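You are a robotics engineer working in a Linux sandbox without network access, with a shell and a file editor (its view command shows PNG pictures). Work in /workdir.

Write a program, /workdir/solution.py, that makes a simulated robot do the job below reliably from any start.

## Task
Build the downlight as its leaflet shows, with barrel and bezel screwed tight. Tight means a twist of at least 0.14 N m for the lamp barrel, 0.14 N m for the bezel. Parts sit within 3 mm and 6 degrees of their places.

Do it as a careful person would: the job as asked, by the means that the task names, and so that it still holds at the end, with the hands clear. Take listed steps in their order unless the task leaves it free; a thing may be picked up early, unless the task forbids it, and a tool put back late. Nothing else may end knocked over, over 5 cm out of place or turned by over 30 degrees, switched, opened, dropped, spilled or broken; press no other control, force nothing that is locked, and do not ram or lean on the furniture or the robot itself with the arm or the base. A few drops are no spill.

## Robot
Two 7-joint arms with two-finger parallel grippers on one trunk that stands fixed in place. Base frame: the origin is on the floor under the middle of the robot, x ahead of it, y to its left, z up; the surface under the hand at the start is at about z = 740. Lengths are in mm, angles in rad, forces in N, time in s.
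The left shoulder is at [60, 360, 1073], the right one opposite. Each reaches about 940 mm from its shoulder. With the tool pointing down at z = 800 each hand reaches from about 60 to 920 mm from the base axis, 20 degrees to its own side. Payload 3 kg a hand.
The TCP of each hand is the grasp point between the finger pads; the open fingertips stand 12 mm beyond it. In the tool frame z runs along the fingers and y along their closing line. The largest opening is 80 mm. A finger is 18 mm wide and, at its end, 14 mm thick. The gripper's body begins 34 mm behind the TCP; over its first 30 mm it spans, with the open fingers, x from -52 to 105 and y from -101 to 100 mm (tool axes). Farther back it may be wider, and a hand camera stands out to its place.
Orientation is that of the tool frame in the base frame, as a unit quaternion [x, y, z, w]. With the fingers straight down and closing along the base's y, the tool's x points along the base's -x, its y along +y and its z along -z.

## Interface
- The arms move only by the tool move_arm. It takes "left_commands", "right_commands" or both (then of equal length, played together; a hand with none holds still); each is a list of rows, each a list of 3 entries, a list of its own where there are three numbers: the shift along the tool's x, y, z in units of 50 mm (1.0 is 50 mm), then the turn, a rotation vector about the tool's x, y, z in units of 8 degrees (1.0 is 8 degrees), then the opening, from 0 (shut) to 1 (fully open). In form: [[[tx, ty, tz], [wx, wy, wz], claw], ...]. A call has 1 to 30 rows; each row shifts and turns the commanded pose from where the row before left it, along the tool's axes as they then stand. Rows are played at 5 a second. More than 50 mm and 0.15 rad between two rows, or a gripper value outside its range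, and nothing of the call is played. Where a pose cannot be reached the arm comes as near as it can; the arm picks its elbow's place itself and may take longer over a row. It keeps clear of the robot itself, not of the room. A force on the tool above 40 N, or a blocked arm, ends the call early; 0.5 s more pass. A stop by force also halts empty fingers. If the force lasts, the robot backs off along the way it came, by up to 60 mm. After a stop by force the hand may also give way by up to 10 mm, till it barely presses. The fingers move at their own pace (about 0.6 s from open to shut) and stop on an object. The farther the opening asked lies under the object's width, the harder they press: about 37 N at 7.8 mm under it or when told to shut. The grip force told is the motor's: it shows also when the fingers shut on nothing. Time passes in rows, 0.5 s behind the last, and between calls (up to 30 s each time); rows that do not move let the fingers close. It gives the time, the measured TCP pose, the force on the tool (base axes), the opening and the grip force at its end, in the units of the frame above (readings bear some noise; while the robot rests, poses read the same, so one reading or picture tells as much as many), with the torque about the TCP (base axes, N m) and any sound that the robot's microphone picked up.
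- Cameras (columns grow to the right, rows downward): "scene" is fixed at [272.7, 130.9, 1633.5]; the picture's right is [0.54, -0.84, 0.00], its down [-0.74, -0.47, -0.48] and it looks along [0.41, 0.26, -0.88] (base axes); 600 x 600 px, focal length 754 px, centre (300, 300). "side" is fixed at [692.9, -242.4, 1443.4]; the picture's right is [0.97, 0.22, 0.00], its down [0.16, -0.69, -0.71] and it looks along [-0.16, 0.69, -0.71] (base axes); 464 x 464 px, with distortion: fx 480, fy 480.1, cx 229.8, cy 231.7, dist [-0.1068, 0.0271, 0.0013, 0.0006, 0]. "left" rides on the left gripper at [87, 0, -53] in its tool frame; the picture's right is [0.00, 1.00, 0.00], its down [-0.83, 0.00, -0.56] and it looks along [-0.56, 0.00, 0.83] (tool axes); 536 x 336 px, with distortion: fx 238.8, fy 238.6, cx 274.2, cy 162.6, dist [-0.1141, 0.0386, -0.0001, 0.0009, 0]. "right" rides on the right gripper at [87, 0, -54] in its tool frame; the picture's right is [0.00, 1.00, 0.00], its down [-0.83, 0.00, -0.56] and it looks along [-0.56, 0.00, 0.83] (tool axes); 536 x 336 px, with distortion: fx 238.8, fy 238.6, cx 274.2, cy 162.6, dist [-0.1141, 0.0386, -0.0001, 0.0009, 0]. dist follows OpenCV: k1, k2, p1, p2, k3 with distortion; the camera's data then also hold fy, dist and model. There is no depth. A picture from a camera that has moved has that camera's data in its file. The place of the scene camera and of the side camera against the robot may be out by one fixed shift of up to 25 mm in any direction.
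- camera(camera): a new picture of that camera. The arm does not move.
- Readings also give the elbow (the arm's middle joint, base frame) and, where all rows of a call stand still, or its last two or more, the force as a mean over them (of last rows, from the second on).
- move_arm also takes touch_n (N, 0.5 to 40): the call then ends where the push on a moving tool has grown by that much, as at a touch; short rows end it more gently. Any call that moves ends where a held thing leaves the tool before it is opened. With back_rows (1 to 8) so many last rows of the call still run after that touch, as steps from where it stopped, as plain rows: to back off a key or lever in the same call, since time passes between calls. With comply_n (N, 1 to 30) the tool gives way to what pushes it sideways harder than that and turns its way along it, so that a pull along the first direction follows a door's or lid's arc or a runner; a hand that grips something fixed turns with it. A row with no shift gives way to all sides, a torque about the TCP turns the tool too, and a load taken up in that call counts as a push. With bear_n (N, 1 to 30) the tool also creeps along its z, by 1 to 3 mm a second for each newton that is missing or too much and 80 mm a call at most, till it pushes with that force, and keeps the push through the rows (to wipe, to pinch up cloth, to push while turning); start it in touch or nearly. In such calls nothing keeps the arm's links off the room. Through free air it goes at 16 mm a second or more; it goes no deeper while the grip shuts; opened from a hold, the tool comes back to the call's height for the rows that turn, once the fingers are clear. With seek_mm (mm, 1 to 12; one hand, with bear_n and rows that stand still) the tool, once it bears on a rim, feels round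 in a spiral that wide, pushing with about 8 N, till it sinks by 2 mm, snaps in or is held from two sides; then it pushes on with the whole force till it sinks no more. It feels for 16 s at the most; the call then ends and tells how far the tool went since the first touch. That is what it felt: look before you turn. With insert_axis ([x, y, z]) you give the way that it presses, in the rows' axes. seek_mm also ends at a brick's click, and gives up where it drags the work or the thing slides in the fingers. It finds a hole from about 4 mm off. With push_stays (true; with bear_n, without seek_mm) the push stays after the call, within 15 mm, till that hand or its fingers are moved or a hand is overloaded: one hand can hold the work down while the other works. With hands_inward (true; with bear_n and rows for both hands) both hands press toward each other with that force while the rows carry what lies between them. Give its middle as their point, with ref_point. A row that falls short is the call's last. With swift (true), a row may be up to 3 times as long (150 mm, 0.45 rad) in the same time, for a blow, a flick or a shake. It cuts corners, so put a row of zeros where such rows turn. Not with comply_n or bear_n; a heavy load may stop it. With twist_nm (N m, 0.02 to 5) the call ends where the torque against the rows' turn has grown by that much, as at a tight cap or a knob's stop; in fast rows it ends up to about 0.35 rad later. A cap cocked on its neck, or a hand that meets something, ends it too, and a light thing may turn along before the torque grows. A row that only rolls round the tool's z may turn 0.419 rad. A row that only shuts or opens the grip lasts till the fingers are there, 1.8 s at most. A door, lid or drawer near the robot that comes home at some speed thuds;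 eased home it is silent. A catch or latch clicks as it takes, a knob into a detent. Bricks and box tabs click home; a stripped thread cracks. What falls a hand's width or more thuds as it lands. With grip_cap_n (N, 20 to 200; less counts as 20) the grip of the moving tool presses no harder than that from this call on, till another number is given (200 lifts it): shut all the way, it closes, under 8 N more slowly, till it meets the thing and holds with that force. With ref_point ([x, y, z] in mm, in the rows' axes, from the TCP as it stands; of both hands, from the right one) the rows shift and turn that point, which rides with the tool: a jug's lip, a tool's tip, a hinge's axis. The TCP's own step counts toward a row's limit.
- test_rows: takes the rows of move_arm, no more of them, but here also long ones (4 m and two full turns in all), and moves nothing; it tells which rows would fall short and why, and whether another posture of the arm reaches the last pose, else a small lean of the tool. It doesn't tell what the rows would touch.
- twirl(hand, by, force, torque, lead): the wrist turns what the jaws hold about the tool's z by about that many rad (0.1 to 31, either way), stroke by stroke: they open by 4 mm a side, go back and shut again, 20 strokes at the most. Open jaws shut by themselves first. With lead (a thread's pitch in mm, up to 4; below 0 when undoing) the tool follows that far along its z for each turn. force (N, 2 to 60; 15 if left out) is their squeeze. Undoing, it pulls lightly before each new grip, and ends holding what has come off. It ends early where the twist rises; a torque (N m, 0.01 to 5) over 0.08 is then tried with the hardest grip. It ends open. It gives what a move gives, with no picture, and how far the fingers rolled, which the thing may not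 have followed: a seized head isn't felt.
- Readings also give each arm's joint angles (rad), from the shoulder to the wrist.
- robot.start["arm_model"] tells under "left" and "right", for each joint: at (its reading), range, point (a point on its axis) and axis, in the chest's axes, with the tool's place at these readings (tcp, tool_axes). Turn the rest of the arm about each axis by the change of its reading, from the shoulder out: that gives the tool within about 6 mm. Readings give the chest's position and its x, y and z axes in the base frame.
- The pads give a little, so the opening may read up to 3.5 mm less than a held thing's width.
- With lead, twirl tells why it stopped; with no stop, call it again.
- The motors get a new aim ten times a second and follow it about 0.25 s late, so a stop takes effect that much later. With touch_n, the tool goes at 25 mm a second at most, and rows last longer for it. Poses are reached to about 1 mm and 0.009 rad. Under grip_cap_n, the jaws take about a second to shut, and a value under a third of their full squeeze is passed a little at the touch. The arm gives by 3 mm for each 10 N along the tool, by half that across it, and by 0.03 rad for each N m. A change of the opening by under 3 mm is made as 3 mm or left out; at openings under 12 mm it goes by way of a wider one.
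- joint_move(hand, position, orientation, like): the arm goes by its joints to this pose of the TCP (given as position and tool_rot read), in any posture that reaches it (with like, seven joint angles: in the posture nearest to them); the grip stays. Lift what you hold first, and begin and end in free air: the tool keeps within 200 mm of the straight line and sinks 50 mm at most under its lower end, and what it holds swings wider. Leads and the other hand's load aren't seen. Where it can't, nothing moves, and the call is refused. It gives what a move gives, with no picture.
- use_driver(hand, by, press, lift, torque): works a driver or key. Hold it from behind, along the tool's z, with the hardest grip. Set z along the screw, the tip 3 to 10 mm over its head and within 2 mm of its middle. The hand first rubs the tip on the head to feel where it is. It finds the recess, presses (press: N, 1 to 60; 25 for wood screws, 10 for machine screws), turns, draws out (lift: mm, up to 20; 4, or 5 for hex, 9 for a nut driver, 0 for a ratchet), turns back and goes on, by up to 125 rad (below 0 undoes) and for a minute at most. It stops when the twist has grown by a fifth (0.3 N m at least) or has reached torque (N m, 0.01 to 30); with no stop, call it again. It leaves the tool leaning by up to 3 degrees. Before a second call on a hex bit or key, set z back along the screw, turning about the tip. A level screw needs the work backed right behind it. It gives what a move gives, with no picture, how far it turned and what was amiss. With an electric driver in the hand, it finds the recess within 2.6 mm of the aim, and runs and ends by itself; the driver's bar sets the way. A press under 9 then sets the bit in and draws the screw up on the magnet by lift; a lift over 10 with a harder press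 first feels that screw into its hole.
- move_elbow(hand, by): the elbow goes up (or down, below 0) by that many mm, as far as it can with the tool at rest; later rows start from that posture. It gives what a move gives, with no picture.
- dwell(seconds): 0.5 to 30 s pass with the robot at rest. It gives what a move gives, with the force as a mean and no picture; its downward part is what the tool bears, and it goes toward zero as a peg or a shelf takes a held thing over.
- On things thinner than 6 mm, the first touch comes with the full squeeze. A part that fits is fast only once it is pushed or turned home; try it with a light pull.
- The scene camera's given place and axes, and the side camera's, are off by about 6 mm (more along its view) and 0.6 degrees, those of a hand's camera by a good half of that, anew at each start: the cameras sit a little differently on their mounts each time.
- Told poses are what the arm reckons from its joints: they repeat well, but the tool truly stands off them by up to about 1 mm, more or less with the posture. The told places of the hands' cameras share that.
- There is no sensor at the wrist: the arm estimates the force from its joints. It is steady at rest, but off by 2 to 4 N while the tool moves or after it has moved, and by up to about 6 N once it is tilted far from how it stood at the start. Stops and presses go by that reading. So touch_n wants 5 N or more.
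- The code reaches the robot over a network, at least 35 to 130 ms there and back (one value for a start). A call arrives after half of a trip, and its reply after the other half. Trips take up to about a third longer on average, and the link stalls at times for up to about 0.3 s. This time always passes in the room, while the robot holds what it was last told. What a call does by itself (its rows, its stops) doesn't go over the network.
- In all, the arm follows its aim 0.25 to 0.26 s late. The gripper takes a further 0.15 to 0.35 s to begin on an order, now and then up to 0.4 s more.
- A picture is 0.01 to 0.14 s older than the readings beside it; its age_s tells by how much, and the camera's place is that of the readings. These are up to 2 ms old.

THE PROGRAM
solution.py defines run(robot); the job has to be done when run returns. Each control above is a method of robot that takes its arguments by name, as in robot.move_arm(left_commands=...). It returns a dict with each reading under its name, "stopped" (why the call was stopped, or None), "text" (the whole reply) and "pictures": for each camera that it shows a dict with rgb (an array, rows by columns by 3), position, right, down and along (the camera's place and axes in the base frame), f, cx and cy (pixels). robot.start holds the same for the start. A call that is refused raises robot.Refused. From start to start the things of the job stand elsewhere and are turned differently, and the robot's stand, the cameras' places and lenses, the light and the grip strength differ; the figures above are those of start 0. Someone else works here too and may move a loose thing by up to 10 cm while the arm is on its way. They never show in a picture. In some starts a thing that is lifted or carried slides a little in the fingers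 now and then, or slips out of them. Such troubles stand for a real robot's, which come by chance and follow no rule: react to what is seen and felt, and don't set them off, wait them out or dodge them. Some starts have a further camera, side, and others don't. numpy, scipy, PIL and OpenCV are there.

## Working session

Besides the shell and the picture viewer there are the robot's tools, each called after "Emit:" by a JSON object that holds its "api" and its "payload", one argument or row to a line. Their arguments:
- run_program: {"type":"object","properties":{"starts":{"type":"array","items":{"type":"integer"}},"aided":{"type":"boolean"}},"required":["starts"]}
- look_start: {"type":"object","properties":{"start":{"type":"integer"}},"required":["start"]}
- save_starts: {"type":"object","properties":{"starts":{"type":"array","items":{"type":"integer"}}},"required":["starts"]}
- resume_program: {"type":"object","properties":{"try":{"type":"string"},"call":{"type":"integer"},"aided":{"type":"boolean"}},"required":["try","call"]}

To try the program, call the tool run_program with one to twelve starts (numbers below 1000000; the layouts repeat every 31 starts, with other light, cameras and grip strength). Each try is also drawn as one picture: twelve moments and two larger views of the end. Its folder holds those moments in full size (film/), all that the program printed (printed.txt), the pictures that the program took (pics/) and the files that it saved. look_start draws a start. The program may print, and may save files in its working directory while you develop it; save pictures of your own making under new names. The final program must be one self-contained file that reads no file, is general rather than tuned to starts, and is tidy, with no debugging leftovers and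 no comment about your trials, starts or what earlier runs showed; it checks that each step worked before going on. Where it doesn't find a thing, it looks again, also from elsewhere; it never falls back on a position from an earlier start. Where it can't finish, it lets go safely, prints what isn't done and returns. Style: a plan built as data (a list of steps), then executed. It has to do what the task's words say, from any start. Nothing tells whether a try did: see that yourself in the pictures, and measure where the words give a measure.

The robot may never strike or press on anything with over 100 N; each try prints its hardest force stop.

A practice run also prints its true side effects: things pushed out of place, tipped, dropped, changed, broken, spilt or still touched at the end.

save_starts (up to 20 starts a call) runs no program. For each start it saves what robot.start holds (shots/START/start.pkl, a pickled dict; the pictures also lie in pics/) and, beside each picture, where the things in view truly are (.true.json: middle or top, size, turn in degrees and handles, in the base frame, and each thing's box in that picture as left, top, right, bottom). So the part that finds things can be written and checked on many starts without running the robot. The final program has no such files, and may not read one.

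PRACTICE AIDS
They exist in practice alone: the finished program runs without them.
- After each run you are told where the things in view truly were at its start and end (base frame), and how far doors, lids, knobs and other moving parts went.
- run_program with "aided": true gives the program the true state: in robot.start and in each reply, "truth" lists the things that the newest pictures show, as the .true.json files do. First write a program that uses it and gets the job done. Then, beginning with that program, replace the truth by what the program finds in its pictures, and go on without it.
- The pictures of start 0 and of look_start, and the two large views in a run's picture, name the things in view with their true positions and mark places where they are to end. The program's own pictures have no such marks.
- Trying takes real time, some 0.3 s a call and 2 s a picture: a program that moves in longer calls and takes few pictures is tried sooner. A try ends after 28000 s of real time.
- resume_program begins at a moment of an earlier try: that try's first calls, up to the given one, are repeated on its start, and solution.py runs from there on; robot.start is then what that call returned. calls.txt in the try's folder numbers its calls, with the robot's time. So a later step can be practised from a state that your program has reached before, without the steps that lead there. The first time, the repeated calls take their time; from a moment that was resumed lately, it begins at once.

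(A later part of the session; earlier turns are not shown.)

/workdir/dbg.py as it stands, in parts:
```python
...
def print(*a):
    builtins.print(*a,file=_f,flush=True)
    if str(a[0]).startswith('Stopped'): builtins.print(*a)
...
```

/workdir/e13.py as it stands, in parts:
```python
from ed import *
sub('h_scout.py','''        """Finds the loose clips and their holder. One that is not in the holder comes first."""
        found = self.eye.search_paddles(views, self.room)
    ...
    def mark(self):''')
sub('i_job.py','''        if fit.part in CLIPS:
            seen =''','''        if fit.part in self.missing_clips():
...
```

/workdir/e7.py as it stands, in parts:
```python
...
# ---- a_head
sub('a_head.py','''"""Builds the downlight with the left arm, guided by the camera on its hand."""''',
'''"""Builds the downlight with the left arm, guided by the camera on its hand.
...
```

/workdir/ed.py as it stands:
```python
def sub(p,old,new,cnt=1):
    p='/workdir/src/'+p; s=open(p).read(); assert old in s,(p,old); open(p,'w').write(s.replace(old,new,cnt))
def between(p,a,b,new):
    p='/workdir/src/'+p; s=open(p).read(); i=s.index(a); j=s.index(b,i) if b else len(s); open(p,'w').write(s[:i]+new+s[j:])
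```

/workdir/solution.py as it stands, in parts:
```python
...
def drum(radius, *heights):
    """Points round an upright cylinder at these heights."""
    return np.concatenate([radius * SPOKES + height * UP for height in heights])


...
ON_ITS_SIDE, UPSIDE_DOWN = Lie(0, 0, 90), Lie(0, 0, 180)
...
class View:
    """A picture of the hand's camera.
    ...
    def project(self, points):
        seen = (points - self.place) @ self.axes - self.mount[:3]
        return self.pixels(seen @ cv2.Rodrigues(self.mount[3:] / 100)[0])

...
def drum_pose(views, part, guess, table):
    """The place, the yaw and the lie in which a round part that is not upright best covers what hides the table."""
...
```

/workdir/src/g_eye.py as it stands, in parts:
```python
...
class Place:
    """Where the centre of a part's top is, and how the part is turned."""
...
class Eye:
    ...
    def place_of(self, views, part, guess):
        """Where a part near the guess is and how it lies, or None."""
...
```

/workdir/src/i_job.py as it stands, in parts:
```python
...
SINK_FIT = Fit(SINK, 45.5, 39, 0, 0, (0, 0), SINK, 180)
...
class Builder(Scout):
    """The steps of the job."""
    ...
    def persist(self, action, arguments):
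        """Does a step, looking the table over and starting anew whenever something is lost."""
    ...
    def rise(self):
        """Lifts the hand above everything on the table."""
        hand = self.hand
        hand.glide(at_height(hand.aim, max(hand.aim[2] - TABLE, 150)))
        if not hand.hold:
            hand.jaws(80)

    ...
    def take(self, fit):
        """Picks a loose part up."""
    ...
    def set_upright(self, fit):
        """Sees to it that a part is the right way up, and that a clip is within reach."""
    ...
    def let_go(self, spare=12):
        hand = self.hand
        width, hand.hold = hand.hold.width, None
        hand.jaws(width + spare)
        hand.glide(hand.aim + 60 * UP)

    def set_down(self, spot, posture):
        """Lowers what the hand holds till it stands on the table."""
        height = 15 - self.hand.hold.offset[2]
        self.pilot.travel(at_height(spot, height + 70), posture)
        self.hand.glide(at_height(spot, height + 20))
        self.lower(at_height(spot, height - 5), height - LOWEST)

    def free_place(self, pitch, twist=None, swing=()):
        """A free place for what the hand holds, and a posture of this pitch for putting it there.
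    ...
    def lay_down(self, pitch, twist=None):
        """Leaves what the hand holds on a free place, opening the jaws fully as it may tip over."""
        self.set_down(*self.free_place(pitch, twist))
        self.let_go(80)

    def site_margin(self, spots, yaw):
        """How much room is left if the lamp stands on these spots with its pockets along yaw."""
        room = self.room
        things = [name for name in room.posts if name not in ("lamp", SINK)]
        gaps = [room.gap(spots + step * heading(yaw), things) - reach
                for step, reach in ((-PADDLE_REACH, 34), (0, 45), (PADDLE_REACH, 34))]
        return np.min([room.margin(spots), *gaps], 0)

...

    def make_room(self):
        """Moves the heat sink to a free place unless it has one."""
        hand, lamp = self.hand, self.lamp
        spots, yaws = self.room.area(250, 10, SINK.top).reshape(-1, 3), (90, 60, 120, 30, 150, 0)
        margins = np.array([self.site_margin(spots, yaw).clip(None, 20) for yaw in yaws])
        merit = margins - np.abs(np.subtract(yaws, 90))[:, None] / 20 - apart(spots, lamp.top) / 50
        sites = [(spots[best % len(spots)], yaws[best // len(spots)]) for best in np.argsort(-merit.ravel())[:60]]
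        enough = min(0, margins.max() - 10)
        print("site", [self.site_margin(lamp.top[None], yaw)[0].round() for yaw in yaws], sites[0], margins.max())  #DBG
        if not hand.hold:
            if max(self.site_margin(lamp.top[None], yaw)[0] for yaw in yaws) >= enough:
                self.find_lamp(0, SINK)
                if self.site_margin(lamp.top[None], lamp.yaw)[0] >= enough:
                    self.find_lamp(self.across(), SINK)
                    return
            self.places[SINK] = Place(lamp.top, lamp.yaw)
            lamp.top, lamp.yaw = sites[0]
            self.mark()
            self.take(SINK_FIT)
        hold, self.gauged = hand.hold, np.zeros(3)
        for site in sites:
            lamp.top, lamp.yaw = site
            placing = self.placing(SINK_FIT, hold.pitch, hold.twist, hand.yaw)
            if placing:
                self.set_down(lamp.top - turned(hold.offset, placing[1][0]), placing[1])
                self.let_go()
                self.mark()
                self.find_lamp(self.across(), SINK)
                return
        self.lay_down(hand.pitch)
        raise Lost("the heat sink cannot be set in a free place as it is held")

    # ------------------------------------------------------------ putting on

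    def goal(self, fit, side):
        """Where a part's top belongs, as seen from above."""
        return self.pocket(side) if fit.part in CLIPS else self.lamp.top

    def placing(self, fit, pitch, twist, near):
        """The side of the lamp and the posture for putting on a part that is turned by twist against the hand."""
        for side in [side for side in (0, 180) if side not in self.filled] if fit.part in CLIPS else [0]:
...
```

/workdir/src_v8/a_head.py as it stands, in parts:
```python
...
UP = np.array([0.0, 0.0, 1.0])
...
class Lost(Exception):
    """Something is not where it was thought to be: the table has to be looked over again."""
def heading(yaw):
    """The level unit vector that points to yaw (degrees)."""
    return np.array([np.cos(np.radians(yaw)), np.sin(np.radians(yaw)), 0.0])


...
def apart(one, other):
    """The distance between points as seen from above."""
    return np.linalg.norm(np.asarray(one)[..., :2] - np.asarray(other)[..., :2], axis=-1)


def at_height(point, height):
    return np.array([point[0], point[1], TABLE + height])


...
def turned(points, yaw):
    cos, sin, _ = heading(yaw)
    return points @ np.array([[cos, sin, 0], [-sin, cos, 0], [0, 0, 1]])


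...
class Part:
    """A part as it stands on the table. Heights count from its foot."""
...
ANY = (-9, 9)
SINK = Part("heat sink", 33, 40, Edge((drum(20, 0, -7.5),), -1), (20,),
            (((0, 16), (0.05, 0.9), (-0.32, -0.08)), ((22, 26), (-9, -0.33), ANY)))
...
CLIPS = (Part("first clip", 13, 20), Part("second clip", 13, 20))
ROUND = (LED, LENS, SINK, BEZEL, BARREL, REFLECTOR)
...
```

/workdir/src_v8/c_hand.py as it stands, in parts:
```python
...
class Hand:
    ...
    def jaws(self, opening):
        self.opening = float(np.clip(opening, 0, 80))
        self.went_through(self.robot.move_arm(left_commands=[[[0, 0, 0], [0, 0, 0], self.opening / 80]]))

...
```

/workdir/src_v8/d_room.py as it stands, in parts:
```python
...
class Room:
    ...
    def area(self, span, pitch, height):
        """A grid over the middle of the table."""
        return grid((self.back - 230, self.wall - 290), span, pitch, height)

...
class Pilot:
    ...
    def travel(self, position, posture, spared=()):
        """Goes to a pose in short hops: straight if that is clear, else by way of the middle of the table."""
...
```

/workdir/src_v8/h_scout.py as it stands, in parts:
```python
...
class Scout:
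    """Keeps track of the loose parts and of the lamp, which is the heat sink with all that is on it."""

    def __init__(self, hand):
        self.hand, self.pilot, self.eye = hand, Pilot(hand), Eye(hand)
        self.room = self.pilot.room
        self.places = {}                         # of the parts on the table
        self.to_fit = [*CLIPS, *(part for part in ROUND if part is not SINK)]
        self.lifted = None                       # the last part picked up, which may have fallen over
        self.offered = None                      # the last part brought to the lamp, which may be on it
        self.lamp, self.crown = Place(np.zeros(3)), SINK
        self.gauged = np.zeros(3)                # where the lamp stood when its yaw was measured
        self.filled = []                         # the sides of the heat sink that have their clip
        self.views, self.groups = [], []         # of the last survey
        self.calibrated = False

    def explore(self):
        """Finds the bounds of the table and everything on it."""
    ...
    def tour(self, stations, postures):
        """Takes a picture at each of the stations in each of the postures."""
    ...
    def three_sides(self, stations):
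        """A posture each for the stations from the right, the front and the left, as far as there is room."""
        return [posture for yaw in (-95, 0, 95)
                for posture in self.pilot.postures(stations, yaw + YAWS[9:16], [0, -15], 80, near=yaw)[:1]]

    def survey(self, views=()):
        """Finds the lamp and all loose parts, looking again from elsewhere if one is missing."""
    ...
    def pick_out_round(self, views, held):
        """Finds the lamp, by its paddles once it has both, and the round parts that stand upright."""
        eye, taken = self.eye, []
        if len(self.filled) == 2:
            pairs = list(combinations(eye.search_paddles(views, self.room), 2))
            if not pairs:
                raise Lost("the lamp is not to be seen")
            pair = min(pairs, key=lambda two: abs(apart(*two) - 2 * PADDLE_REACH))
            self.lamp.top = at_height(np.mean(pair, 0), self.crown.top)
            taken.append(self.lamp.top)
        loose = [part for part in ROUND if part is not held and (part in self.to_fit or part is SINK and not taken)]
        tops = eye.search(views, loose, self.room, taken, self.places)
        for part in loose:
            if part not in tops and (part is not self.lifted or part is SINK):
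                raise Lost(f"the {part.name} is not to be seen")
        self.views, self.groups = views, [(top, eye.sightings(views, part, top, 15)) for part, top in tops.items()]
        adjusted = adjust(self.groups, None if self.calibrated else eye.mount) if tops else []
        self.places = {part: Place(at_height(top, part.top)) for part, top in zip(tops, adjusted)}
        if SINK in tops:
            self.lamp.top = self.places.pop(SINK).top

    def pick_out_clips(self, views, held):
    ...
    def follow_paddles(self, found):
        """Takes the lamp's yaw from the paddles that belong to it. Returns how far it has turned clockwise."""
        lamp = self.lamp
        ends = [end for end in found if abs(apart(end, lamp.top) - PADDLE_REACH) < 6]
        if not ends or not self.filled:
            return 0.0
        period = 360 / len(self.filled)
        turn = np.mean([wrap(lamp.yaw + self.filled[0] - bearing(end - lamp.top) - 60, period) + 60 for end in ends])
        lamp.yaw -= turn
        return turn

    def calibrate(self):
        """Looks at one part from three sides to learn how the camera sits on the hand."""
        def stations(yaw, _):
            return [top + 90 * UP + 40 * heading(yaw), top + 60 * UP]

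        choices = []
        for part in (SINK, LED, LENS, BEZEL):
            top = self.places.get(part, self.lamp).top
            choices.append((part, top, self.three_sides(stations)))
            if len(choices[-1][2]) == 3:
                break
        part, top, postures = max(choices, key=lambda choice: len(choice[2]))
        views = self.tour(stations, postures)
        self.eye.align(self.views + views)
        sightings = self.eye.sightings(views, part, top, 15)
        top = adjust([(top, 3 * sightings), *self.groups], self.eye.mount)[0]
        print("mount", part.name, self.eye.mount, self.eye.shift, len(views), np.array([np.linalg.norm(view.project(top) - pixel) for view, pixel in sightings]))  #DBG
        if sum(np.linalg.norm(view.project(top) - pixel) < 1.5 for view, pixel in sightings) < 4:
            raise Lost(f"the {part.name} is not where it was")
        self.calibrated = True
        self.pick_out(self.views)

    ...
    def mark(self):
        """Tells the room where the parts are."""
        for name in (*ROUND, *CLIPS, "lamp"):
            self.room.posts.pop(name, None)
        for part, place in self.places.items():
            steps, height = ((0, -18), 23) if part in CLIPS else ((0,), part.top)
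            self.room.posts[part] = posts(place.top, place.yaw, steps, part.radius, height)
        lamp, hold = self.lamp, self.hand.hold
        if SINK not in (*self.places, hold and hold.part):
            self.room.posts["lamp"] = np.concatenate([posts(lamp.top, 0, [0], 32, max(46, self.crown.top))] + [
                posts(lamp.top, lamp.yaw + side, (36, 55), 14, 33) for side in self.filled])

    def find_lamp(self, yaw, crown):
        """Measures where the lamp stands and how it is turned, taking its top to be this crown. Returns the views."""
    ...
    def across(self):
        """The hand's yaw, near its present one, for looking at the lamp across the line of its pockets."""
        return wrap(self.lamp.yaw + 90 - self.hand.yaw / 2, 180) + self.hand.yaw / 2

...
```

```bash
cd /workdir && cp -r src src_v9 && python3 - <<'E'
from ed import sub, between
sub('a_head.py','SINK = Part("heat sink", 33, 40','SINK = Part("heat sink", 26, 40')
sub('h_scout.py','''"""Keeps track of the loose parts and of the lamp, which is the heat sink with all that is on it."""''',
 '''"""Keeps track of the loose parts and of the lamp: the heat sink, once it has its place, with all that is on it."""''')
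sub('h_scout.py','self.to_fit = [*CLIPS, *(part for part in ROUND if part is not SINK)]','self.to_fit = [*CLIPS, *ROUND]')
sub('h_scout.py','if part not in tops and (part is not self.lifted or part is SINK):','if part not in tops and not (part is self.lifted and part in self.to_fit):')
sub('h_scout.py','''        if SINK in tops:
            self.lamp.top = self.places.pop(SINK).top
''','''        if SINK in tops and SINK not in self.to_fit:
            self.lamp.top = self.places.pop(SINK).top
''')
sub('h_scout.py','top = self.places.get(part, self.lamp).top','top = self.places[part].top')
sub('h_scout.py','''        lamp, hold = self.lamp, self.hand.hold
        if SINK not in (*self.places, hold and hold.part):
''','''        lamp = self.lamp
        if SINK not in self.to_fit:
''')
between('i_job.py','    def make_room(self):','    # ------------------------------------------------------------ putting on','''    def make_room(self):
        """Moves the heat sink to a free place unless it has one. From then on it counts as the lamp."""
        if not self.hand.hold:
            self.set_upright(SINK_FIT)
            self.lamp.top = self.places[SINK].top
        lamp, yaws = self.lamp, (90, 60, 120, 30, 150, 0)
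        spots = self.room.area(250, 10, SINK.top).reshape(-1, 3)
        margins = np.array([self.site_margin(spots, yaw).clip(None, 20) for yaw in yaws])
        merit = margins - np.abs(np.subtract(yaws, 90))[:, None] / 20 - apart(spots, lamp.top) / 50
        sites = [(spots[best % len(spots)], yaws[best // len(spots)]) for best in np.argsort(-merit.ravel())[:60]]
        print("site", [self.site_margin(lamp.top[None], yaw)[0].round() for yaw in yaws], sites[0], margins.max())  #DBG
        if self.hand.hold or not self.has_room(yaws, min(0, margins.max() - 10)):
            self.move_sink(sites)
        self.find_lamp(self.across(), SINK)
        self.places.pop(SINK, None)
        self.to_fit.remove(SINK)
        self.mark()

    def has_room(self, yaws, enough):
        """Whether the heat sink has enough room as it stands. It is looked at only if it has at one of these yaws."""
        lamp = self.lamp
        if max(self.site_margin(lamp.top[None], yaw)[0] for yaw in yaws) < enough:
            return False
        self.find_lamp(0, SINK)
        self.places[SINK] = Place(lamp.top, lamp.yaw)
        return self.site_margin(lamp.top[None], lamp.yaw)[0] >= enough

    def move_sink(self, sites):
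        """Carries the heat sink to the first of the sites, each a place and a yaw, that the hand can set it on."""
        hand, lamp = self.hand, self.lamp
        if not hand.hold:
            lamp.top, lamp.yaw = sites[0]
            self.take(SINK_FIT)
        hold, self.gauged = hand.hold, np.zeros(3)
        for lamp.top, lamp.yaw in sites:
            placing = self.placing(SINK_FIT, hold.pitch, hold.twist, hand.yaw)
            if placing:
                self.set_down(lamp.top - turned(hold.offset, placing[1][0]), placing[1])
                self.let_go()
                return
        self.lay_down(hand.pitch)
        raise Lost("the heat sink cannot be set in a free place as it is held")

''')
sub('i_job.py','''        for lamp.top, lamp.yaw in sites:
''','''        for site in sites:
            lamp.top, lamp.yaw = site
''')
E
cat > exp_sinkdata.py <<'E'


def run(robot):
    b = Builder(robot)
    b.explore(); b.calibrate()
    rng = np.random.default_rng(int(abs(b.places[SINK].top[0]) * 10))
    b.lamp.top = b.places[SINK].top
    b.take(SINK_FIT)
    h = b.hand
    pitch = [-56, -75, 50][int(rng.integers(0, 2))]
    spot, posture = b.free_place(0, swing=(pitch,))
    b.pilot.travel(at_height(spot, 110), [posture[0], pitch, posture[2]])
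    h.hold = None
    h.jaws(80)
    def act(self):
        self.rise(); self.survey()
        print("FOUND", self.places[SINK])
        guess = self.places[SINK].top
        def stations(yaw, _):
            return [guess + 75 * UP + 25 * heading(yaw)]
        views = self.tour(stations, self.three_sides(stations))
        pickle.dump((views, guess, self.eye.table, {p.name: v.top for p, v in self.places.items()}), open("sink.pkl", "wb")) if 0 else None
        pickle.dump(([v.__dict__ for v in views], guess, self.eye.table, {p.name: v.top for p, v in self.places.items()}), open("sink.pkl", "wb"))
        print("POSE", self.eye.place_of(views, SINK, guess))
    b.persist(act, ())
E
./build.sh exp_sinkdata.py dbg.py
```

```text
1835 solution.py
```

Emit:
{"api": "run_program", "payload": {
  "starts": [1,2,3,4,5,6,7,8,9,10],
  "aided": true
}}

```text
start 1: the program ran to its end; ended at 76 s after 50 calls; force stops 0; side effects: dl sink is still touched; picture: runs/070_start1/film.png
truly, at the start (base frame, mm): heat sink middle [562.0, 192.0, 763.0], turned -54.0 degrees; led module middle [585.0, 308.0, 744.0], turned -151.0 degrees; spring clip middle [750.0, 499.0, 754.0], turned -63.0 degrees; spring clip middle [715.0, 567.0, 754.0], turned 117.0 degrees; reflector middle [519.0, 330.0, 750.0], turned 87.0 degrees; frosted lens middle [775.0, 352.0, 746.0], turned -76.0 degrees; lamp barrel middle [634.0, 445.0, 757.0], turned -132.0 degrees; bezel middle [781.0, 256.0, 750.0], turned -163.0 degrees; blue plug middle [538.0, 78.0, 746.0], turned 90.0 degrees; red plug middle [590.0, 78.0, 746.0], turned 90.0 degrees; green plug middle [642.0, 78.0, 746.0], turned 90.0 degrees; yellow plug middle [694.0, 78.0, 746.0], turned 90.0 degrees
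truly, at the end (base frame, mm): heat sink middle [563.0, 192.0, 883.0], turned -54.0 degrees; led module middle [585.0, 308.0, 744.0], turned -151.0 degrees; spring clip middle [750.0, 499.0, 754.0], turned -63.0 degrees; spring clip middle [715.0, 567.0, 754.0], turned 117.0 degrees; reflector middle [519.0, 330.0, 750.0], turned 87.0 degrees; frosted lens middle [775.0, 352.0, 746.0], turned -76.0 degrees; lamp barrel middle [634.0, 445.0, 757.0], turned -132.0 degrees; bezel middle [781.0, 256.0, 750.0], turned -163.0 degrees; blue plug middle [538.0, 78.0, 746.0], turned 90.0 degrees; red plug middle [590.0, 78.0, 746.0], turned 90.0 degrees; green plug middle [642.0, 78.0, 746.0], turned 90.0 degrees; yellow plug middle [694.0, 78.0, 746.0], turned 90.0 degrees; clip holder middle [732.0, 533.0, 748.0], turned -63.0 degrees; brown mailer left inner wall middle [643.0, -477.0, 741.0], turned to 0.0 degrees (shut 90.0, open 0.0); brown mailer left front ear middle [556.0, -566.0, 741.0], turned to -0.0 degrees (shut 90.0, open 0.0); brown mailer left wall top middle [643.0, -514.0, 741.0], turned to 0.0 degrees (shut 90.0, open 0.0)
truly, parts that move: brown mailer left inner wall turns from 90 (shut) to 0 (open) degrees: 0 at the start, 0 to 0 on the way, 0 at the end; brown mailer left wall top turns from 90 (shut) to 0 (open) degrees: 0 at the start, 0 to 0 on the way, 0 at the end; brown mailer left front ear turns from 90 (shut) to 0 (open) degrees: -0 at the start, -0 to -0 on the way, -0 at the end
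Stopped CRASH Traceback (most recent call last):
  File "solution.py", line 1833, in run
    try: _run(_Spy(robot))
         ~~~~^^^^^^^^^^^^^
  File "solution.py", line 1794, in run
    spot, posture = b.free_place(0, swing=(pitch,))
                    ~~~~~~~~~~~~^^^^^^^^^^^^^^^^^^^
  File "solution.py", line 1488, in free_place
    raise Failed(f"there is no place for the {hand.hold.part.name}")
<run_path>.Failed: there is no place for the heat sink

start 2: the program ran to its end; ended at 121 s after 82 calls; force stops 0; side effects: none; picture: runs/070_start2/film.png
truly, at the start (base frame, mm): heat sink middle [634.0, 307.0, 763.0], turned -150.0 degrees; led module middle [641.0, 227.0, 744.0], turned 75.0 degrees; spring clip middle [778.0, 339.0, 754.0], turned -57.0 degrees; spring clip middle [737.0, 404.0, 754.0], turned 123.0 degrees; reflector middle [607.0, 58.0, 750.0], turned 119.0 degrees; frosted lens middle [735.0, 175.0, 746.0], turned -84.0 degrees; lamp barrel middle [492.0, 272.0, 757.0], turned 101.0 degrees; bezel middle [708.0, 77.0, 750.0], turned 153.0 degrees; red plug middle [540.0, -22.0, 746.0], turned 90.0 degrees; green plug middle [592.0, -22.0, 746.0], turned 90.0 degrees; blue plug middle [488.0, -22.0, 746.0], turned 90.0 degrees; yellow plug middle [644.0, -22.0, 746.0], turned 90.0 degrees
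truly, at the end (base frame, mm): heat sink middle [576.0, 194.0, 765.0], turned 153.0 degrees; led module middle [641.0, 227.0, 744.0], turned 75.0 degrees; spring clip middle [778.0, 339.0, 754.0], turned -57.0 degrees; spring clip middle [737.0, 404.0, 754.0], turned 123.0 degrees; reflector middle [607.0, 58.0, 750.0], turned 119.0 degrees; frosted lens middle [735.0, 175.0, 746.0], turned -84.0 degrees; lamp barrel middle [492.0, 272.0, 757.0], turned 101.0 degrees; bezel middle [708.0, 77.0, 750.0], turned 153.0 degrees; red plug middle [540.0, -22.0, 746.0], turned 90.0 degrees; green plug middle [592.0, -22.0, 746.0], turned 90.0 degrees; blue plug middle [488.0, -22.0, 746.0], turned 90.0 degrees; yellow plug middle [644.0, -22.0, 746.0], turned 90.0 degrees; clip holder middle [757.0, 372.0, 748.0], turned -57.0 degrees; downlight leaflet middle [960.0, 279.0, 873.0], turned -89.0 degrees

start 3: the program ran to its end; ended at 65 s after 47 calls; force stops 0; side effects: dl sink is still touched; picture: runs/070_start3/film.png
truly, at the start (base frame, mm): heat sink middle [501.0, 361.0, 763.0], turned 11.0 degrees; led module middle [420.0, 363.0, 744.0], turned 168.0 degrees; spring clip middle [597.0, 288.0, 754.0], turned -87.0 degrees; spring clip middle [593.0, 365.0, 754.0], turned 93.0 degrees; reflector middle [450.0, 197.0, 750.0], turned -122.0 degrees; frosted lens middle [470.0, 515.0, 746.0], turned 8.0 degrees; lamp barrel middle [602.0, 479.0, 757.0], turned 57.0 degrees; bezel middle [698.0, 318.0, 750.0], turned -75.0 degrees; green plug middle [542.0, 28.0, 746.0], turned 90.0 degrees; red plug middle [490.0, 28.0, 746.0], turned 90.0 degrees; yellow plug middle [594.0, 28.0, 746.0], turned 90.0 degrees; blue plug middle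 [438.0, 28.0, 746.0], turned 90.0 degrees; clip holder middle [595.0, 326.0, 748.0], turned -87.0 degrees
truly, at the end (base frame, mm): heat sink middle [500.0, 361.0, 883.0], turned 11.0 degrees; led module middle [420.0, 363.0, 744.0], turned 168.0 degrees; spring clip middle [597.0, 288.0, 754.0], turned -87.0 degrees; spring clip middle [593.0, 365.0, 754.0], turned 93.0 degrees; reflector middle [450.0, 197.0, 750.0], turned -122.0 degrees; frosted lens middle [470.0, 515.0, 746.0], turned 8.0 degrees; lamp barrel middle [602.0, 479.0, 757.0], turned 57.0 degrees; bezel middle [698.0, 318.0, 750.0], turned -75.0 degrees; clip holder middle [595.0, 326.0, 748.0], turned -87.0 degrees; red plug middle [490.0, 28.0, 746.0], turned 90.0 degrees; green plug middle [542.0, 28.0, 746.0], turned 90.0 degrees; blue plug middle [438.0, 28.0, 746.0], turned 90.0 degrees; yellow plug middle [594.0, 28.0, 746.0], turned 90.0 degrees; brown mailer left inner wall middle [543.0, -527.0, 741.0], turned to 0.0 degrees (shut 90.0, open 0.0); downlight leaflet middle [926.0, 334.0, 873.0], turned -74.0 degrees; brown mailer left wall top middle [543.0, -564.0, 741.0], turned to 0.0 degrees (shut 90.0, open 0.0)
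truly, parts that move: brown mailer left inner wall turns from 90 (shut) to 0 (open) degrees: 0 at the start, 0 to 0 on the way, 0 at the end; brown mailer left wall top turns from 90 (shut) to 0 (open) degrees: 0 at the start, 0 to 0 on the way, 0 at the end
Stopped CRASH Traceback (most recent call last):
  File "solution.py", line 1833, in run
    try: _run(_Spy(robot))
         ~~~~^^^^^^^^^^^^^
  File "solution.py", line 1794, in run
    spot, posture = b.free_place(0, swing=(pitch,))
                    ~~~~~~~~~~~~^^^^^^^^^^^^^^^^^^^
  File "solution.py", line 1488, in free_place
    raise Failed(f"there is no place for the {hand.hold.part.name}")
<run_path>.Failed: there is no place for the heat sink

start 4: the program ran to its end; ended at 40 s after 34 calls; force stops 0; side effects: none; picture: runs/070_start4/film.png
truly, at the start (base frame, mm): heat sink middle [341.0, 242.0, 763.0], turned 131.0 degrees; led module middle [527.0, 623.0, 744.0], turned 165.0 degrees; spring clip middle [537.0, 477.0, 754.0], turned -90.0 degrees; spring clip middle [537.0, 554.0, 754.0], turned 90.0 degrees; reflector middle [402.0, 557.0, 750.0], turned 74.0 degrees; frosted lens middle [619.0, 511.0, 746.0], turned 30.0 degrees; lamp barrel middle [587.0, 282.0, 757.0], turned -70.0 degrees; bezel middle [424.0, 391.0, 750.0], turned -156.0 degrees; red plug middle [390.0, 128.0, 746.0], turned 90.0 degrees; green plug middle [442.0, 128.0, 746.0], turned 90.0 degrees; blue plug middle [338.0, 128.0, 746.0], turned 90.0 degrees; yellow plug middle [494.0, 128.0, 746.0], turned 90.0 degrees; clip holder middle [537.0, 516.0, 748.0], turned -90.0 degrees
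truly, at the end (base frame, mm): heat sink middle [360.0, 184.0, 763.0], turned 130.0 degrees; led module middle [527.0, 623.0, 744.0], turned 165.0 degrees; spring clip middle [537.0, 477.0, 754.0], turned -90.0 degrees; spring clip middle [537.0, 554.0, 754.0], turned 90.0 degrees; reflector middle [402.0, 557.0, 750.0], turned 74.0 degrees; frosted lens middle [619.0, 511.0, 746.0], turned 30.0 degrees; lamp barrel middle [587.0, 282.0, 757.0], turned -70.0 degrees; bezel middle [424.0, 391.0, 750.0], turned -156.0 degrees; blue plug middle [338.0, 128.0, 746.0], turned 90.0 degrees; red plug middle [390.0, 128.0, 746.0], turned 90.0 degrees; green plug middle [442.0, 128.0, 746.0], turned 90.0 degrees; yellow plug middle [494.0, 128.0, 746.0], turned 90.0 degrees; clip holder middle [537.0, 516.0, 748.0], turned -90.0 degrees; socket lid middle [622.0, -405.0, 794.0], turned to -0.0 degrees (shut 0.0, open 115.0); brown mailer left inner wall middle [443.0, -427.0, 741.0], turned to 0.0 degrees (shut 90.0, open 0.0); brown mailer left wall top middle [443.0, -464.0, 741.0], turned to 0.0 degrees (shut 90.0, open 0.0)
truly, parts that move: socket lid turns from 0 (shut) to 115 (open) degrees: -0 at the start, -0 to -0 on the way, -0 at the end; brown mailer left inner wall turns from 90 (shut) to 0 (open) degrees: 0 at the start, 0 to 0 on the way, 0 at the end; brown mailer left wall top turns from 90 (shut) to 0 (open) degrees: 0 at the start, 0 to 0 on the way, 0 at the end; brown mailer left outer wall turns from 90 (shut) to 0 (open) degrees: -0 at the start, -0 to -0 on the way, -0 at the end; brown mailer left back ear turns from 90 (shut) to 0 (open) degrees: 0 at the start, 0 to 0 on the way, 0 at the end
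Stopped CRASH Traceback (most recent call last):
  File "solution.py", line 1833, in run
    try: _run(_Spy(robot))
         ~~~~^^^^^^^^^^^^^
  File "solution.py", line 1788, in run
    b.explore(); b.calibrate()
                 ~~~~~~~~~~~^^
  File "solution.py", line 1078, in calibrate
    raise Lost(f"the {part.name} is not where it was")
<run_path>.Lost: the heat sink is not where it was

start 5: the program ran to its end; ended at 113 s after 79 calls; force stops 0; side effects: none; picture: runs/070_start5/film.png
truly, at the start (base frame, mm): heat sink middle [718.0, 216.0, 763.0], turned 11.0 degrees; led module middle [795.0, 222.0, 744.0], turned 16.0 degrees; spring clip middle [666.0, 288.0, 754.0], turned -103.0 degrees; spring clip middle [683.0, 362.0, 754.0], turned 77.0 degrees; reflector middle [549.0, 185.0, 750.0], turned -49.0 degrees; frosted lens middle [522.0, 345.0, 746.0], turned -11.0 degrees; lamp barrel middle [674.0, 138.0, 757.0], turned -15.0 degrees; bezel middle [768.0, 128.0, 750.0], turned 106.0 degrees; blue plug middle [538.0, -22.0, 746.0], turned 90.0 degrees; clip holder middle [675.0, 325.0, 748.0], turned -103.0 degrees; red plug middle [590.0, -22.0, 746.0], turned 90.0 degrees; green plug middle [642.0, -22.0, 746.0], turned 90.0 degrees
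truly, at the end (base frame, mm): heat sink middle [641.0, 333.0, 766.0], turned -163.0 degrees; led module middle [795.0, 222.0, 744.0], turned 16.0 degrees; spring clip middle [675.0, 289.0, 754.0], turned -99.0 degrees; spring clip middle [688.0, 364.0, 754.0], turned 82.0 degrees; reflector middle [549.0, 185.0, 750.0], turned -49.0 degrees; frosted lens middle [522.0, 345.0, 746.0], turned -11.0 degrees; lamp barrel middle [674.0, 138.0, 757.0], turned -15.0 degrees; bezel middle [768.0, 128.0, 750.0], turned 106.0 degrees; clip holder middle [682.0, 327.0, 748.0], turned -101.0 degrees; downlight leaflet middle [1001.0, 243.0, 873.0], turned -96.0 degrees; green plug middle [642.0, -22.0, 746.0], turned 90.0 degrees; red plug middle [590.0, -22.0, 746.0], turned 90.0 degrees; yellow plug middle [694.0, -22.0, 746.0], turned 90.0 degrees; blue plug middle [538.0, -22.0, 746.0], turned 90.0 degrees

start 6: the program ran to its end; ended at 123 s after 84 calls; force stops 0; side effects: none; picture: runs/070_start6/film.png
truly, at the start (base frame, mm): heat sink middle [659.0, 207.0, 763.0], turned 33.0 degrees; led module middle [583.0, 387.0, 744.0], turned -53.0 degrees; spring clip middle [807.0, 320.0, 754.0], turned -120.0 degrees; spring clip middle [845.0, 387.0, 754.0], turned 60.0 degrees; reflector middle [642.0, 67.0, 750.0], turned 177.0 degrees; frosted lens middle [835.0, 81.0, 746.0], turned -151.0 degrees; lamp barrel middle [707.0, 332.0, 757.0], turned -127.0 degrees; bezel middle [788.0, 164.0, 750.0], turned 170.0 degrees; blue plug middle [588.0, -22.0, 746.0], turned 90.0 degrees; red plug middle [640.0, -22.0, 746.0], turned 90.0 degrees; green plug middle [692.0, -22.0, 746.0], turned 90.0 degrees; yellow plug middle [744.0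, -22.0, 746.0], turned 90.0 degrees
truly, at the end (base frame, mm): heat sink middle [713.0, 53.0, 765.0], turned -21.0 degrees; led module middle [583.0, 387.0, 744.0], turned -53.0 degrees; spring clip middle [807.0, 320.0, 754.0], turned -120.0 degrees; spring clip middle [845.0, 387.0, 754.0], turned 60.0 degrees; reflector middle [642.0, 67.0, 750.0], turned 177.0 degrees; frosted lens middle [835.0, 81.0, 746.0], turned -151.0 degrees; lamp barrel middle [707.0, 332.0, 757.0], turned -127.0 degrees; bezel middle [788.0, 164.0, 750.0], turned 170.0 degrees; green plug middle [692.0, -22.0, 746.0], turned 90.0 degrees; yellow plug middle [744.0, -22.0, 746.0], turned 90.0 degrees; red plug middle [640.0, -22.0, 746.0], turned 90.0 degrees; blue plug middle [588.0, -22.0, 746.0], turned 90.0 degrees; clip holder middle [826.0, 354.0, 748.0], turned -120.0 degrees; downlight leaflet middle [1021.0, 229.0, 873.0], turned -91.0 degrees

start 7: the program ran to its end; ended at 72 s after 50 calls; force stops 0; side effects: dl sink is still touched; picture: runs/070_start7/film.png
truly, at the start (base frame, mm): heat sink middle [511.0, 74.0, 763.0], turned 85.0 degrees; led module middle [783.0, 183.0, 744.0], turned 84.0 degrees; spring clip middle [746.0, 324.0, 754.0], turned -112.0 degrees; spring clip middle [775.0, 394.0, 754.0], turned 68.0 degrees; reflector middle [583.0, 156.0, 750.0], turned 93.0 degrees; frosted lens middle [774.0, 253.0, 746.0], turned -5.0 degrees; lamp barrel middle [616.0, 301.0, 757.0], turned -152.0 degrees; bezel middle [528.0, 442.0, 750.0], turned -101.0 degrees; blue plug middle [488.0, -22.0, 746.0], turned 90.0 degrees; red plug middle [540.0, -22.0, 746.0], turned 90.0 degrees; green plug middle [592.0, -22.0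, 746.0], turned 90.0 degrees; yellow plug middle [644.0, -22.0, 746.0], turned 90.0 degrees
truly, at the end (base frame, mm): heat sink middle [511.0, 74.0, 883.0], turned 85.0 degrees; led module middle [783.0, 183.0, 744.0], turned 84.0 degrees; spring clip middle [746.0, 324.0, 754.0], turned -112.0 degrees; spring clip middle [775.0, 394.0, 754.0], turned 68.0 degrees; reflector middle [583.0, 156.0, 750.0], turned 93.0 degrees; frosted lens middle [774.0, 253.0, 746.0], turned -5.0 degrees; lamp barrel middle [616.0, 301.0, 757.0], turned -152.0 degrees; bezel middle [528.0, 442.0, 750.0], turned -101.0 degrees; blue plug middle [488.0, -22.0, 746.0], turned 90.0 degrees; red plug middle [540.0, -22.0, 746.0], turned 90.0 degrees; green plug middle [592.0, -22.0, 746.0], turned 90.0 degrees; yellow plug middle [644.0, -22.0, 746.0], turned 90.0 degrees; clip holder middle [761.0, 359.0, 748.0], turned -112.0 degrees
Stopped CRASH Traceback (most recent call last):
  File "solution.py", line 1833, in run
    try: _run(_Spy(robot))
         ~~~~^^^^^^^^^^^^^
  File "solution.py", line 1794, in run
    spot, posture = b.free_place(0, swing=(pitch,))
                    ~~~~~~~~~~~~^^^^^^^^^^^^^^^^^^^
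  File "solution.py", line 1488, in free_place
    raise Failed(f"there is no place for the {hand.hold.part.name}")
<run_path>.Failed: there is no place for the heat sink

start 8: the program ran to its end; ended at 41 s after 35 calls; force stops 0; side effects: none; picture: runs/070_start8/film.png
truly, at the start (base frame, mm): heat sink middle [607.0, 96.0, 763.0], turned 169.0 degrees; led module middle [486.0, 74.0, 744.0], turned -103.0 degrees; spring clip middle [521.0, 318.0, 754.0], turned -75.0 degrees; spring clip middle [501.0, 392.0, 754.0], turned 105.0 degrees; reflector middle [529.0, 205.0, 750.0], turned -109.0 degrees; frosted lens middle [302.0, 66.0, 746.0], turned -66.0 degrees; lamp barrel middle [298.0, 309.0, 757.0], turned 128.0 degrees; bezel middle [399.0, 140.0, 750.0], turned -167.0 degrees; yellow plug middle [444.0, -22.0, 746.0], turned 90.0 degrees; green plug middle [392.0, -22.0, 746.0], turned 90.0 degrees; red plug middle [340.0, -22.0, 746.0], turned 90.0 degrees; blue plug middle [288.0, -22.0, 746.0], turned 90.0 degrees; clip holder middle [511.0, 355.0, 748.0], turned -75.0 degrees; wiring chart middle [807.0, -215.0, 933.0], turned -90.0 degrees
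truly, at the end (base frame, mm): heat sink middle [610.0, 178.0, 763.0], turned 156.0 degrees; led module middle [486.0, 74.0, 744.0], turned -103.0 degrees; spring clip middle [521.0, 318.0, 754.0], turned -75.0 degrees; spring clip middle [501.0, 392.0, 754.0], turned 105.0 degrees; reflector middle [529.0, 205.0, 750.0], turned -109.0 degrees; frosted lens middle [302.0, 66.0, 746.0], turned -66.0 degrees; lamp barrel middle [298.0, 309.0, 757.0], turned 128.0 degrees; bezel middle [399.0, 140.0, 750.0], turned -167.0 degrees; yellow plug middle [444.0, -22.0, 746.0], turned 90.0 degrees; downlight leaflet middle [770.0, 287.0, 873.0], turned -86.0 degrees; green plug middle [392.0, -22.0, 746.0], turned 90.0 degrees; clip holder middle [511.0, 355.0, 748.0], turned -75.0 degrees; red plug middle [340.0, -22.0, 746.0], turned 90.0 degrees; blue plug middle [288.0, -22.0, 746.0], turned 90.0 degrees; wiring chart middle [807.0, -215.0, 933.0], turned -90.0 degrees; socket lid middle [572.0, -555.0, 794.0], turned to -0.0 degrees (shut 0.0, open 115.0)
truly, parts that move: socket lid turns from 0 (shut) to 115 (open) degrees: -0 at the start, -0 to -0 on the way, -0 at the end
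Stopped CRASH Traceback (most recent call last):
  File "solution.py", line 1833, in run
    try: _run(_Spy(robot))
         ~~~~^^^^^^^^^^^^^
  File "solution.py", line 1788, in run
    b.explore(); b.calibrate()
                 ~~~~~~~~~~~^^
  File "solution.py", line 1078, in calibrate
    raise Lost(f"the {part.name} is not where it was")
<run_path>.Lost: the heat sink is not where it was

start 9: the program ran to its end; ended at 99 s after 75 calls; force stops 0; side effects: none; picture: runs/070_start9/film.png
truly, at the start (base frame, mm): heat sink middle [634.0, 298.0, 763.0], turned 104.0 degrees; led module middle [503.0, 196.0, 744.0], turned 178.0 degrees; spring clip middle [768.0, 363.0, 754.0], turned -77.0 degrees; spring clip middle [750.0, 438.0, 754.0], turned 103.0 degrees; reflector middle [418.0, 437.0, 750.0], turned -67.0 degrees; frosted lens middle [580.0, 220.0, 746.0], turned -115.0 degrees; lamp barrel middle [578.0, 472.0, 757.0], turned 138.0 degrees; bezel middle [532.0, 111.0, 750.0], turned -170.0 degrees; blue plug middle [438.0, 28.0, 746.0], turned 90.0 degrees; red plug middle [490.0, 28.0, 746.0], turned 90.0 degrees; green plug middle [542.0, 28.0, 746.0], turned 90.0 degrees; yellow plug middle [594.0, 28.0, 746.0], turned 90.0 degrees
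truly, at the end (base frame, mm): heat sink middle [758.0, 270.0, 765.0], turned 67.0 degrees; led module middle [503.0, 196.0, 744.0], turned 178.0 degrees; spring clip middle [768.0, 363.0, 754.0], turned -77.0 degrees; spring clip middle [750.0, 438.0, 754.0], turned 103.0 degrees; reflector middle [418.0, 437.0, 750.0], turned -67.0 degrees; frosted lens middle [580.0, 220.0, 746.0], turned -115.0 degrees; lamp barrel middle [578.0, 472.0, 757.0], turned 138.0 degrees; bezel middle [532.0, 111.0, 750.0], turned -170.0 degrees; downlight leaflet middle [912.0, 286.0, 873.0], turned -89.0 degrees; clip holder middle [759.0, 401.0, 748.0], turned -77.0 degrees; yellow plug middle [594.0, 28.0, 746.0], turned 90.0 degrees; green plug middle [542.0, 28.0, 746.0], turned 90.0 degrees; red plug middle [490.0, 28.0, 746.0], turned 90.0 degrees; brown mailer left inner wall middle [543.0, -527.0, 741.0], turned to 0.0 degrees (shut 90.0, open 0.0); brown mailer left wall top middle [543.0, -564.0, 741.0], turned to 0.0 degrees (shut 90.0, open 0.0); blue plug middle [438.0, 28.0, 746.0], turned 90.0 degrees
truly, parts that move: brown mailer left inner wall turns from 90 (shut) to 0 (open) degrees: 0 at the start, 0 to 0 on the way, 0 at the end; brown mailer left wall top turns from 90 (shut) to 0 (open) degrees: 0 at the start, 0 to 0 on the way, 0 at the end; socket lid turns from 0 (shut) to 115 (open) degrees: -0 at the start, -0 to -0 on the way, -0 at the end

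start 10: the program ran to its end; ended at 65 s after 49 calls; force stops 0; side effects: dl sink is still touched; picture: runs/070_start10/film.png
truly, at the start (base frame, mm): heat sink middle [497.0, 58.0, 763.0], turned 55.0 degrees; led module middle [544.0, 311.0, 744.0], turned -106.0 degrees; spring clip middle [620.0, 336.0, 754.0], turned -100.0 degrees; spring clip middle [634.0, 411.0, 754.0], turned 80.0 degrees; reflector middle [410.0, 251.0, 750.0], turned 79.0 degrees; frosted lens middle [376.0, 466.0, 746.0], turned 139.0 degrees; lamp barrel middle [625.0, 500.0, 757.0], turned -176.0 degrees; bezel middle [564.0, 206.0, 750.0], turned 66.0 degrees; clip holder middle [627.0, 373.0, 748.0], turned -100.0 degrees; blue plug middle [388.0, -22.0, 746.0], turned 90.0 degrees; red plug middle [440.0, -22.0, 746.0], turned 90.0 degrees; green plug middle [492.0, -22.0, 746.0], turned 90.0 degrees; yellow plug middle [544.0, -22.0, 746.0], turned 90.0 degrees
truly, at the end (base frame, mm): heat sink middle [497.0, 58.0, 883.0], turned 55.0 degrees; led module middle [544.0, 311.0, 744.0], turned -106.0 degrees; spring clip middle [620.0, 336.0, 754.0], turned -100.0 degrees; spring clip middle [634.0, 411.0, 754.0], turned 80.0 degrees; reflector middle [410.0, 251.0, 750.0], turned 79.0 degrees; frosted lens middle [376.0, 466.0, 746.0], turned 139.0 degrees; lamp barrel middle [625.0, 500.0, 757.0], turned -176.0 degrees; bezel middle [564.0, 206.0, 750.0], turned 66.0 degrees; green plug middle [492.0, -22.0, 746.0], turned 90.0 degrees; yellow plug middle [544.0, -22.0, 746.0], turned 90.0 degrees; red plug middle [440.0, -22.0, 746.0], turned 90.0 degrees; blue plug middle [388.0, -22.0, 746.0], turned 90.0 degrees; clip holder middle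 [627.0, 373.0, 748.0], turned -100.0 degrees; downlight leaflet middle [857.0, 273.0, 873.0], turned -81.0 degrees; brown mailer left inner wall middle [493.0, -577.0, 741.0], turned to 0.0 degrees (shut 90.0, open 0.0); socket lid middle [672.0, -555.0, 794.0], turned to -0.0 degrees (shut 0.0, open 115.0)
truly, parts that move: socket lid turns from 0 (shut) to 115 (open) degrees: -0 at the start, -0 to -0 on the way, -0 at the end; brown mailer left inner wall turns from 90 (shut) to 0 (open) degrees: 0 at the start, 0 to 0 on the way, 0 at the end
Stopped CRASH Traceback (most recent call last):
  File "solution.py", line 1833, in run
    try: _run(_Spy(robot))
         ~~~~^^^^^^^^^^^^^
  File "solution.py", line 1794, in run
    spot, posture = b.free_place(0, swing=(pitch,))
                    ~~~~~~~~~~~~^^^^^^^^^^^^^^^^^^^
  File "solution.py", line 1488, in free_place
    raise Failed(f"there is no place for the {hand.hold.part.name}")
<run_path>.Failed: there is no place for the heat sink
```

```bash
cd /workdir && for s in 2 5 6 9; do grep "FOUND\|POSE\|stray\|Looking\|search heat" runs/070_start$s/out.txt | tail -4| cut -c1-200; done; cat > t82.py <<'E'
import pickle,sys,glob,numpy as np, solution as S
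from solution import *
def load(f):
    vs,guess,table,places=pickle.load(open(f,'rb'))
    views=[]
    for d in vs:
        v=View.__new__(View); v.__dict__.update(d); views.append(v)
    return views,guess,table,places
if __name__=='__main__':
    rows=[]
    for f in sorted(glob.glob('runs/*/sink.pkl')):
        views,guess,table,places=load(f)
        top,yaw,lie=drum_pose(views,SINK,guess,table); print(f,guess,top,yaw,lie,len(views))
        row=[]
        for v in views:
            c=v.project(at_height(guess,25)); im=cv2.getRectSubPix(v.rgb,(130,130),tuple(map(float,c)))
            im=cv2.resize((im/255)**0.7*255,None,fx=2.5,fy=2.5).astype(np.uint8)
            sh=drum(26,-20,20)[:,::-1]+26*UP if lie is ON_ITS_SIDE else drum(26,0,40)
            px=(v.project(at_height(top,0)+turned(sh,yaw))-c+65)*2.5
            cv2.polylines(im,[cv2.convexHull(px.astype(np.int32))],True,(0,255,0))
            row.append(im)
        while len(row)<3: row.append(row[0]*0)
        rows.append(np.hstack(row[:3]))
    cv2.imwrite('v.png',np.vstack(rows)[...,::-1])
E
python3 t82.py
```

```text
   search heat sink 0.0 [555.  507.5 740. ]
   stray 0.67 [567. 185. 754.]
FOUND Place(top=array([567., 185., 780.]), yaw=0, lie=None)
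POSE Place(top=array([573.6 , 189.19, 780.  ]), yaw=9.29792336848511, lie=Lie(height=0, tilt=0, roll=180))
   search heat sink 1.0 [716.08 214.5  740.  ]
   search heat sink 0.81 [644.08 333.   740.  ]
FOUND Place(top=array([640.89, 333.21, 780.  ]), yaw=0, lie=None)
POSE Place(top=array([640.98, 333.71, 780.  ]), yaw=0.0, lie=Lie(height=20, tilt=0, roll=0))
   search heat sink 0.02 [892.34   7.5  740.  ]
   stray 0.66 [718.34  39.   754.  ]
FOUND Place(top=array([718.34,  39.  , 780.  ]), yaw=0, lie=None)
POSE Place(top=array([710.97,  49.55, 780.  ]), yaw=-32.01527196699927, lie=Lie(height=0, tilt=0, roll=180))
   search heat sink 0.06 [697.62 -24.5  740.  ]
   stray 0.69 [771.12 274.   754.  ]
FOUND Place(top=array([771.12, 274.  , 780.  ]), yaw=0, lie=None)
POSE Place(top=array([763.42, 268.82, 780.  ]), yaw=63.36930749515234, lie=Lie(height=0, tilt=0, roll=180))
```

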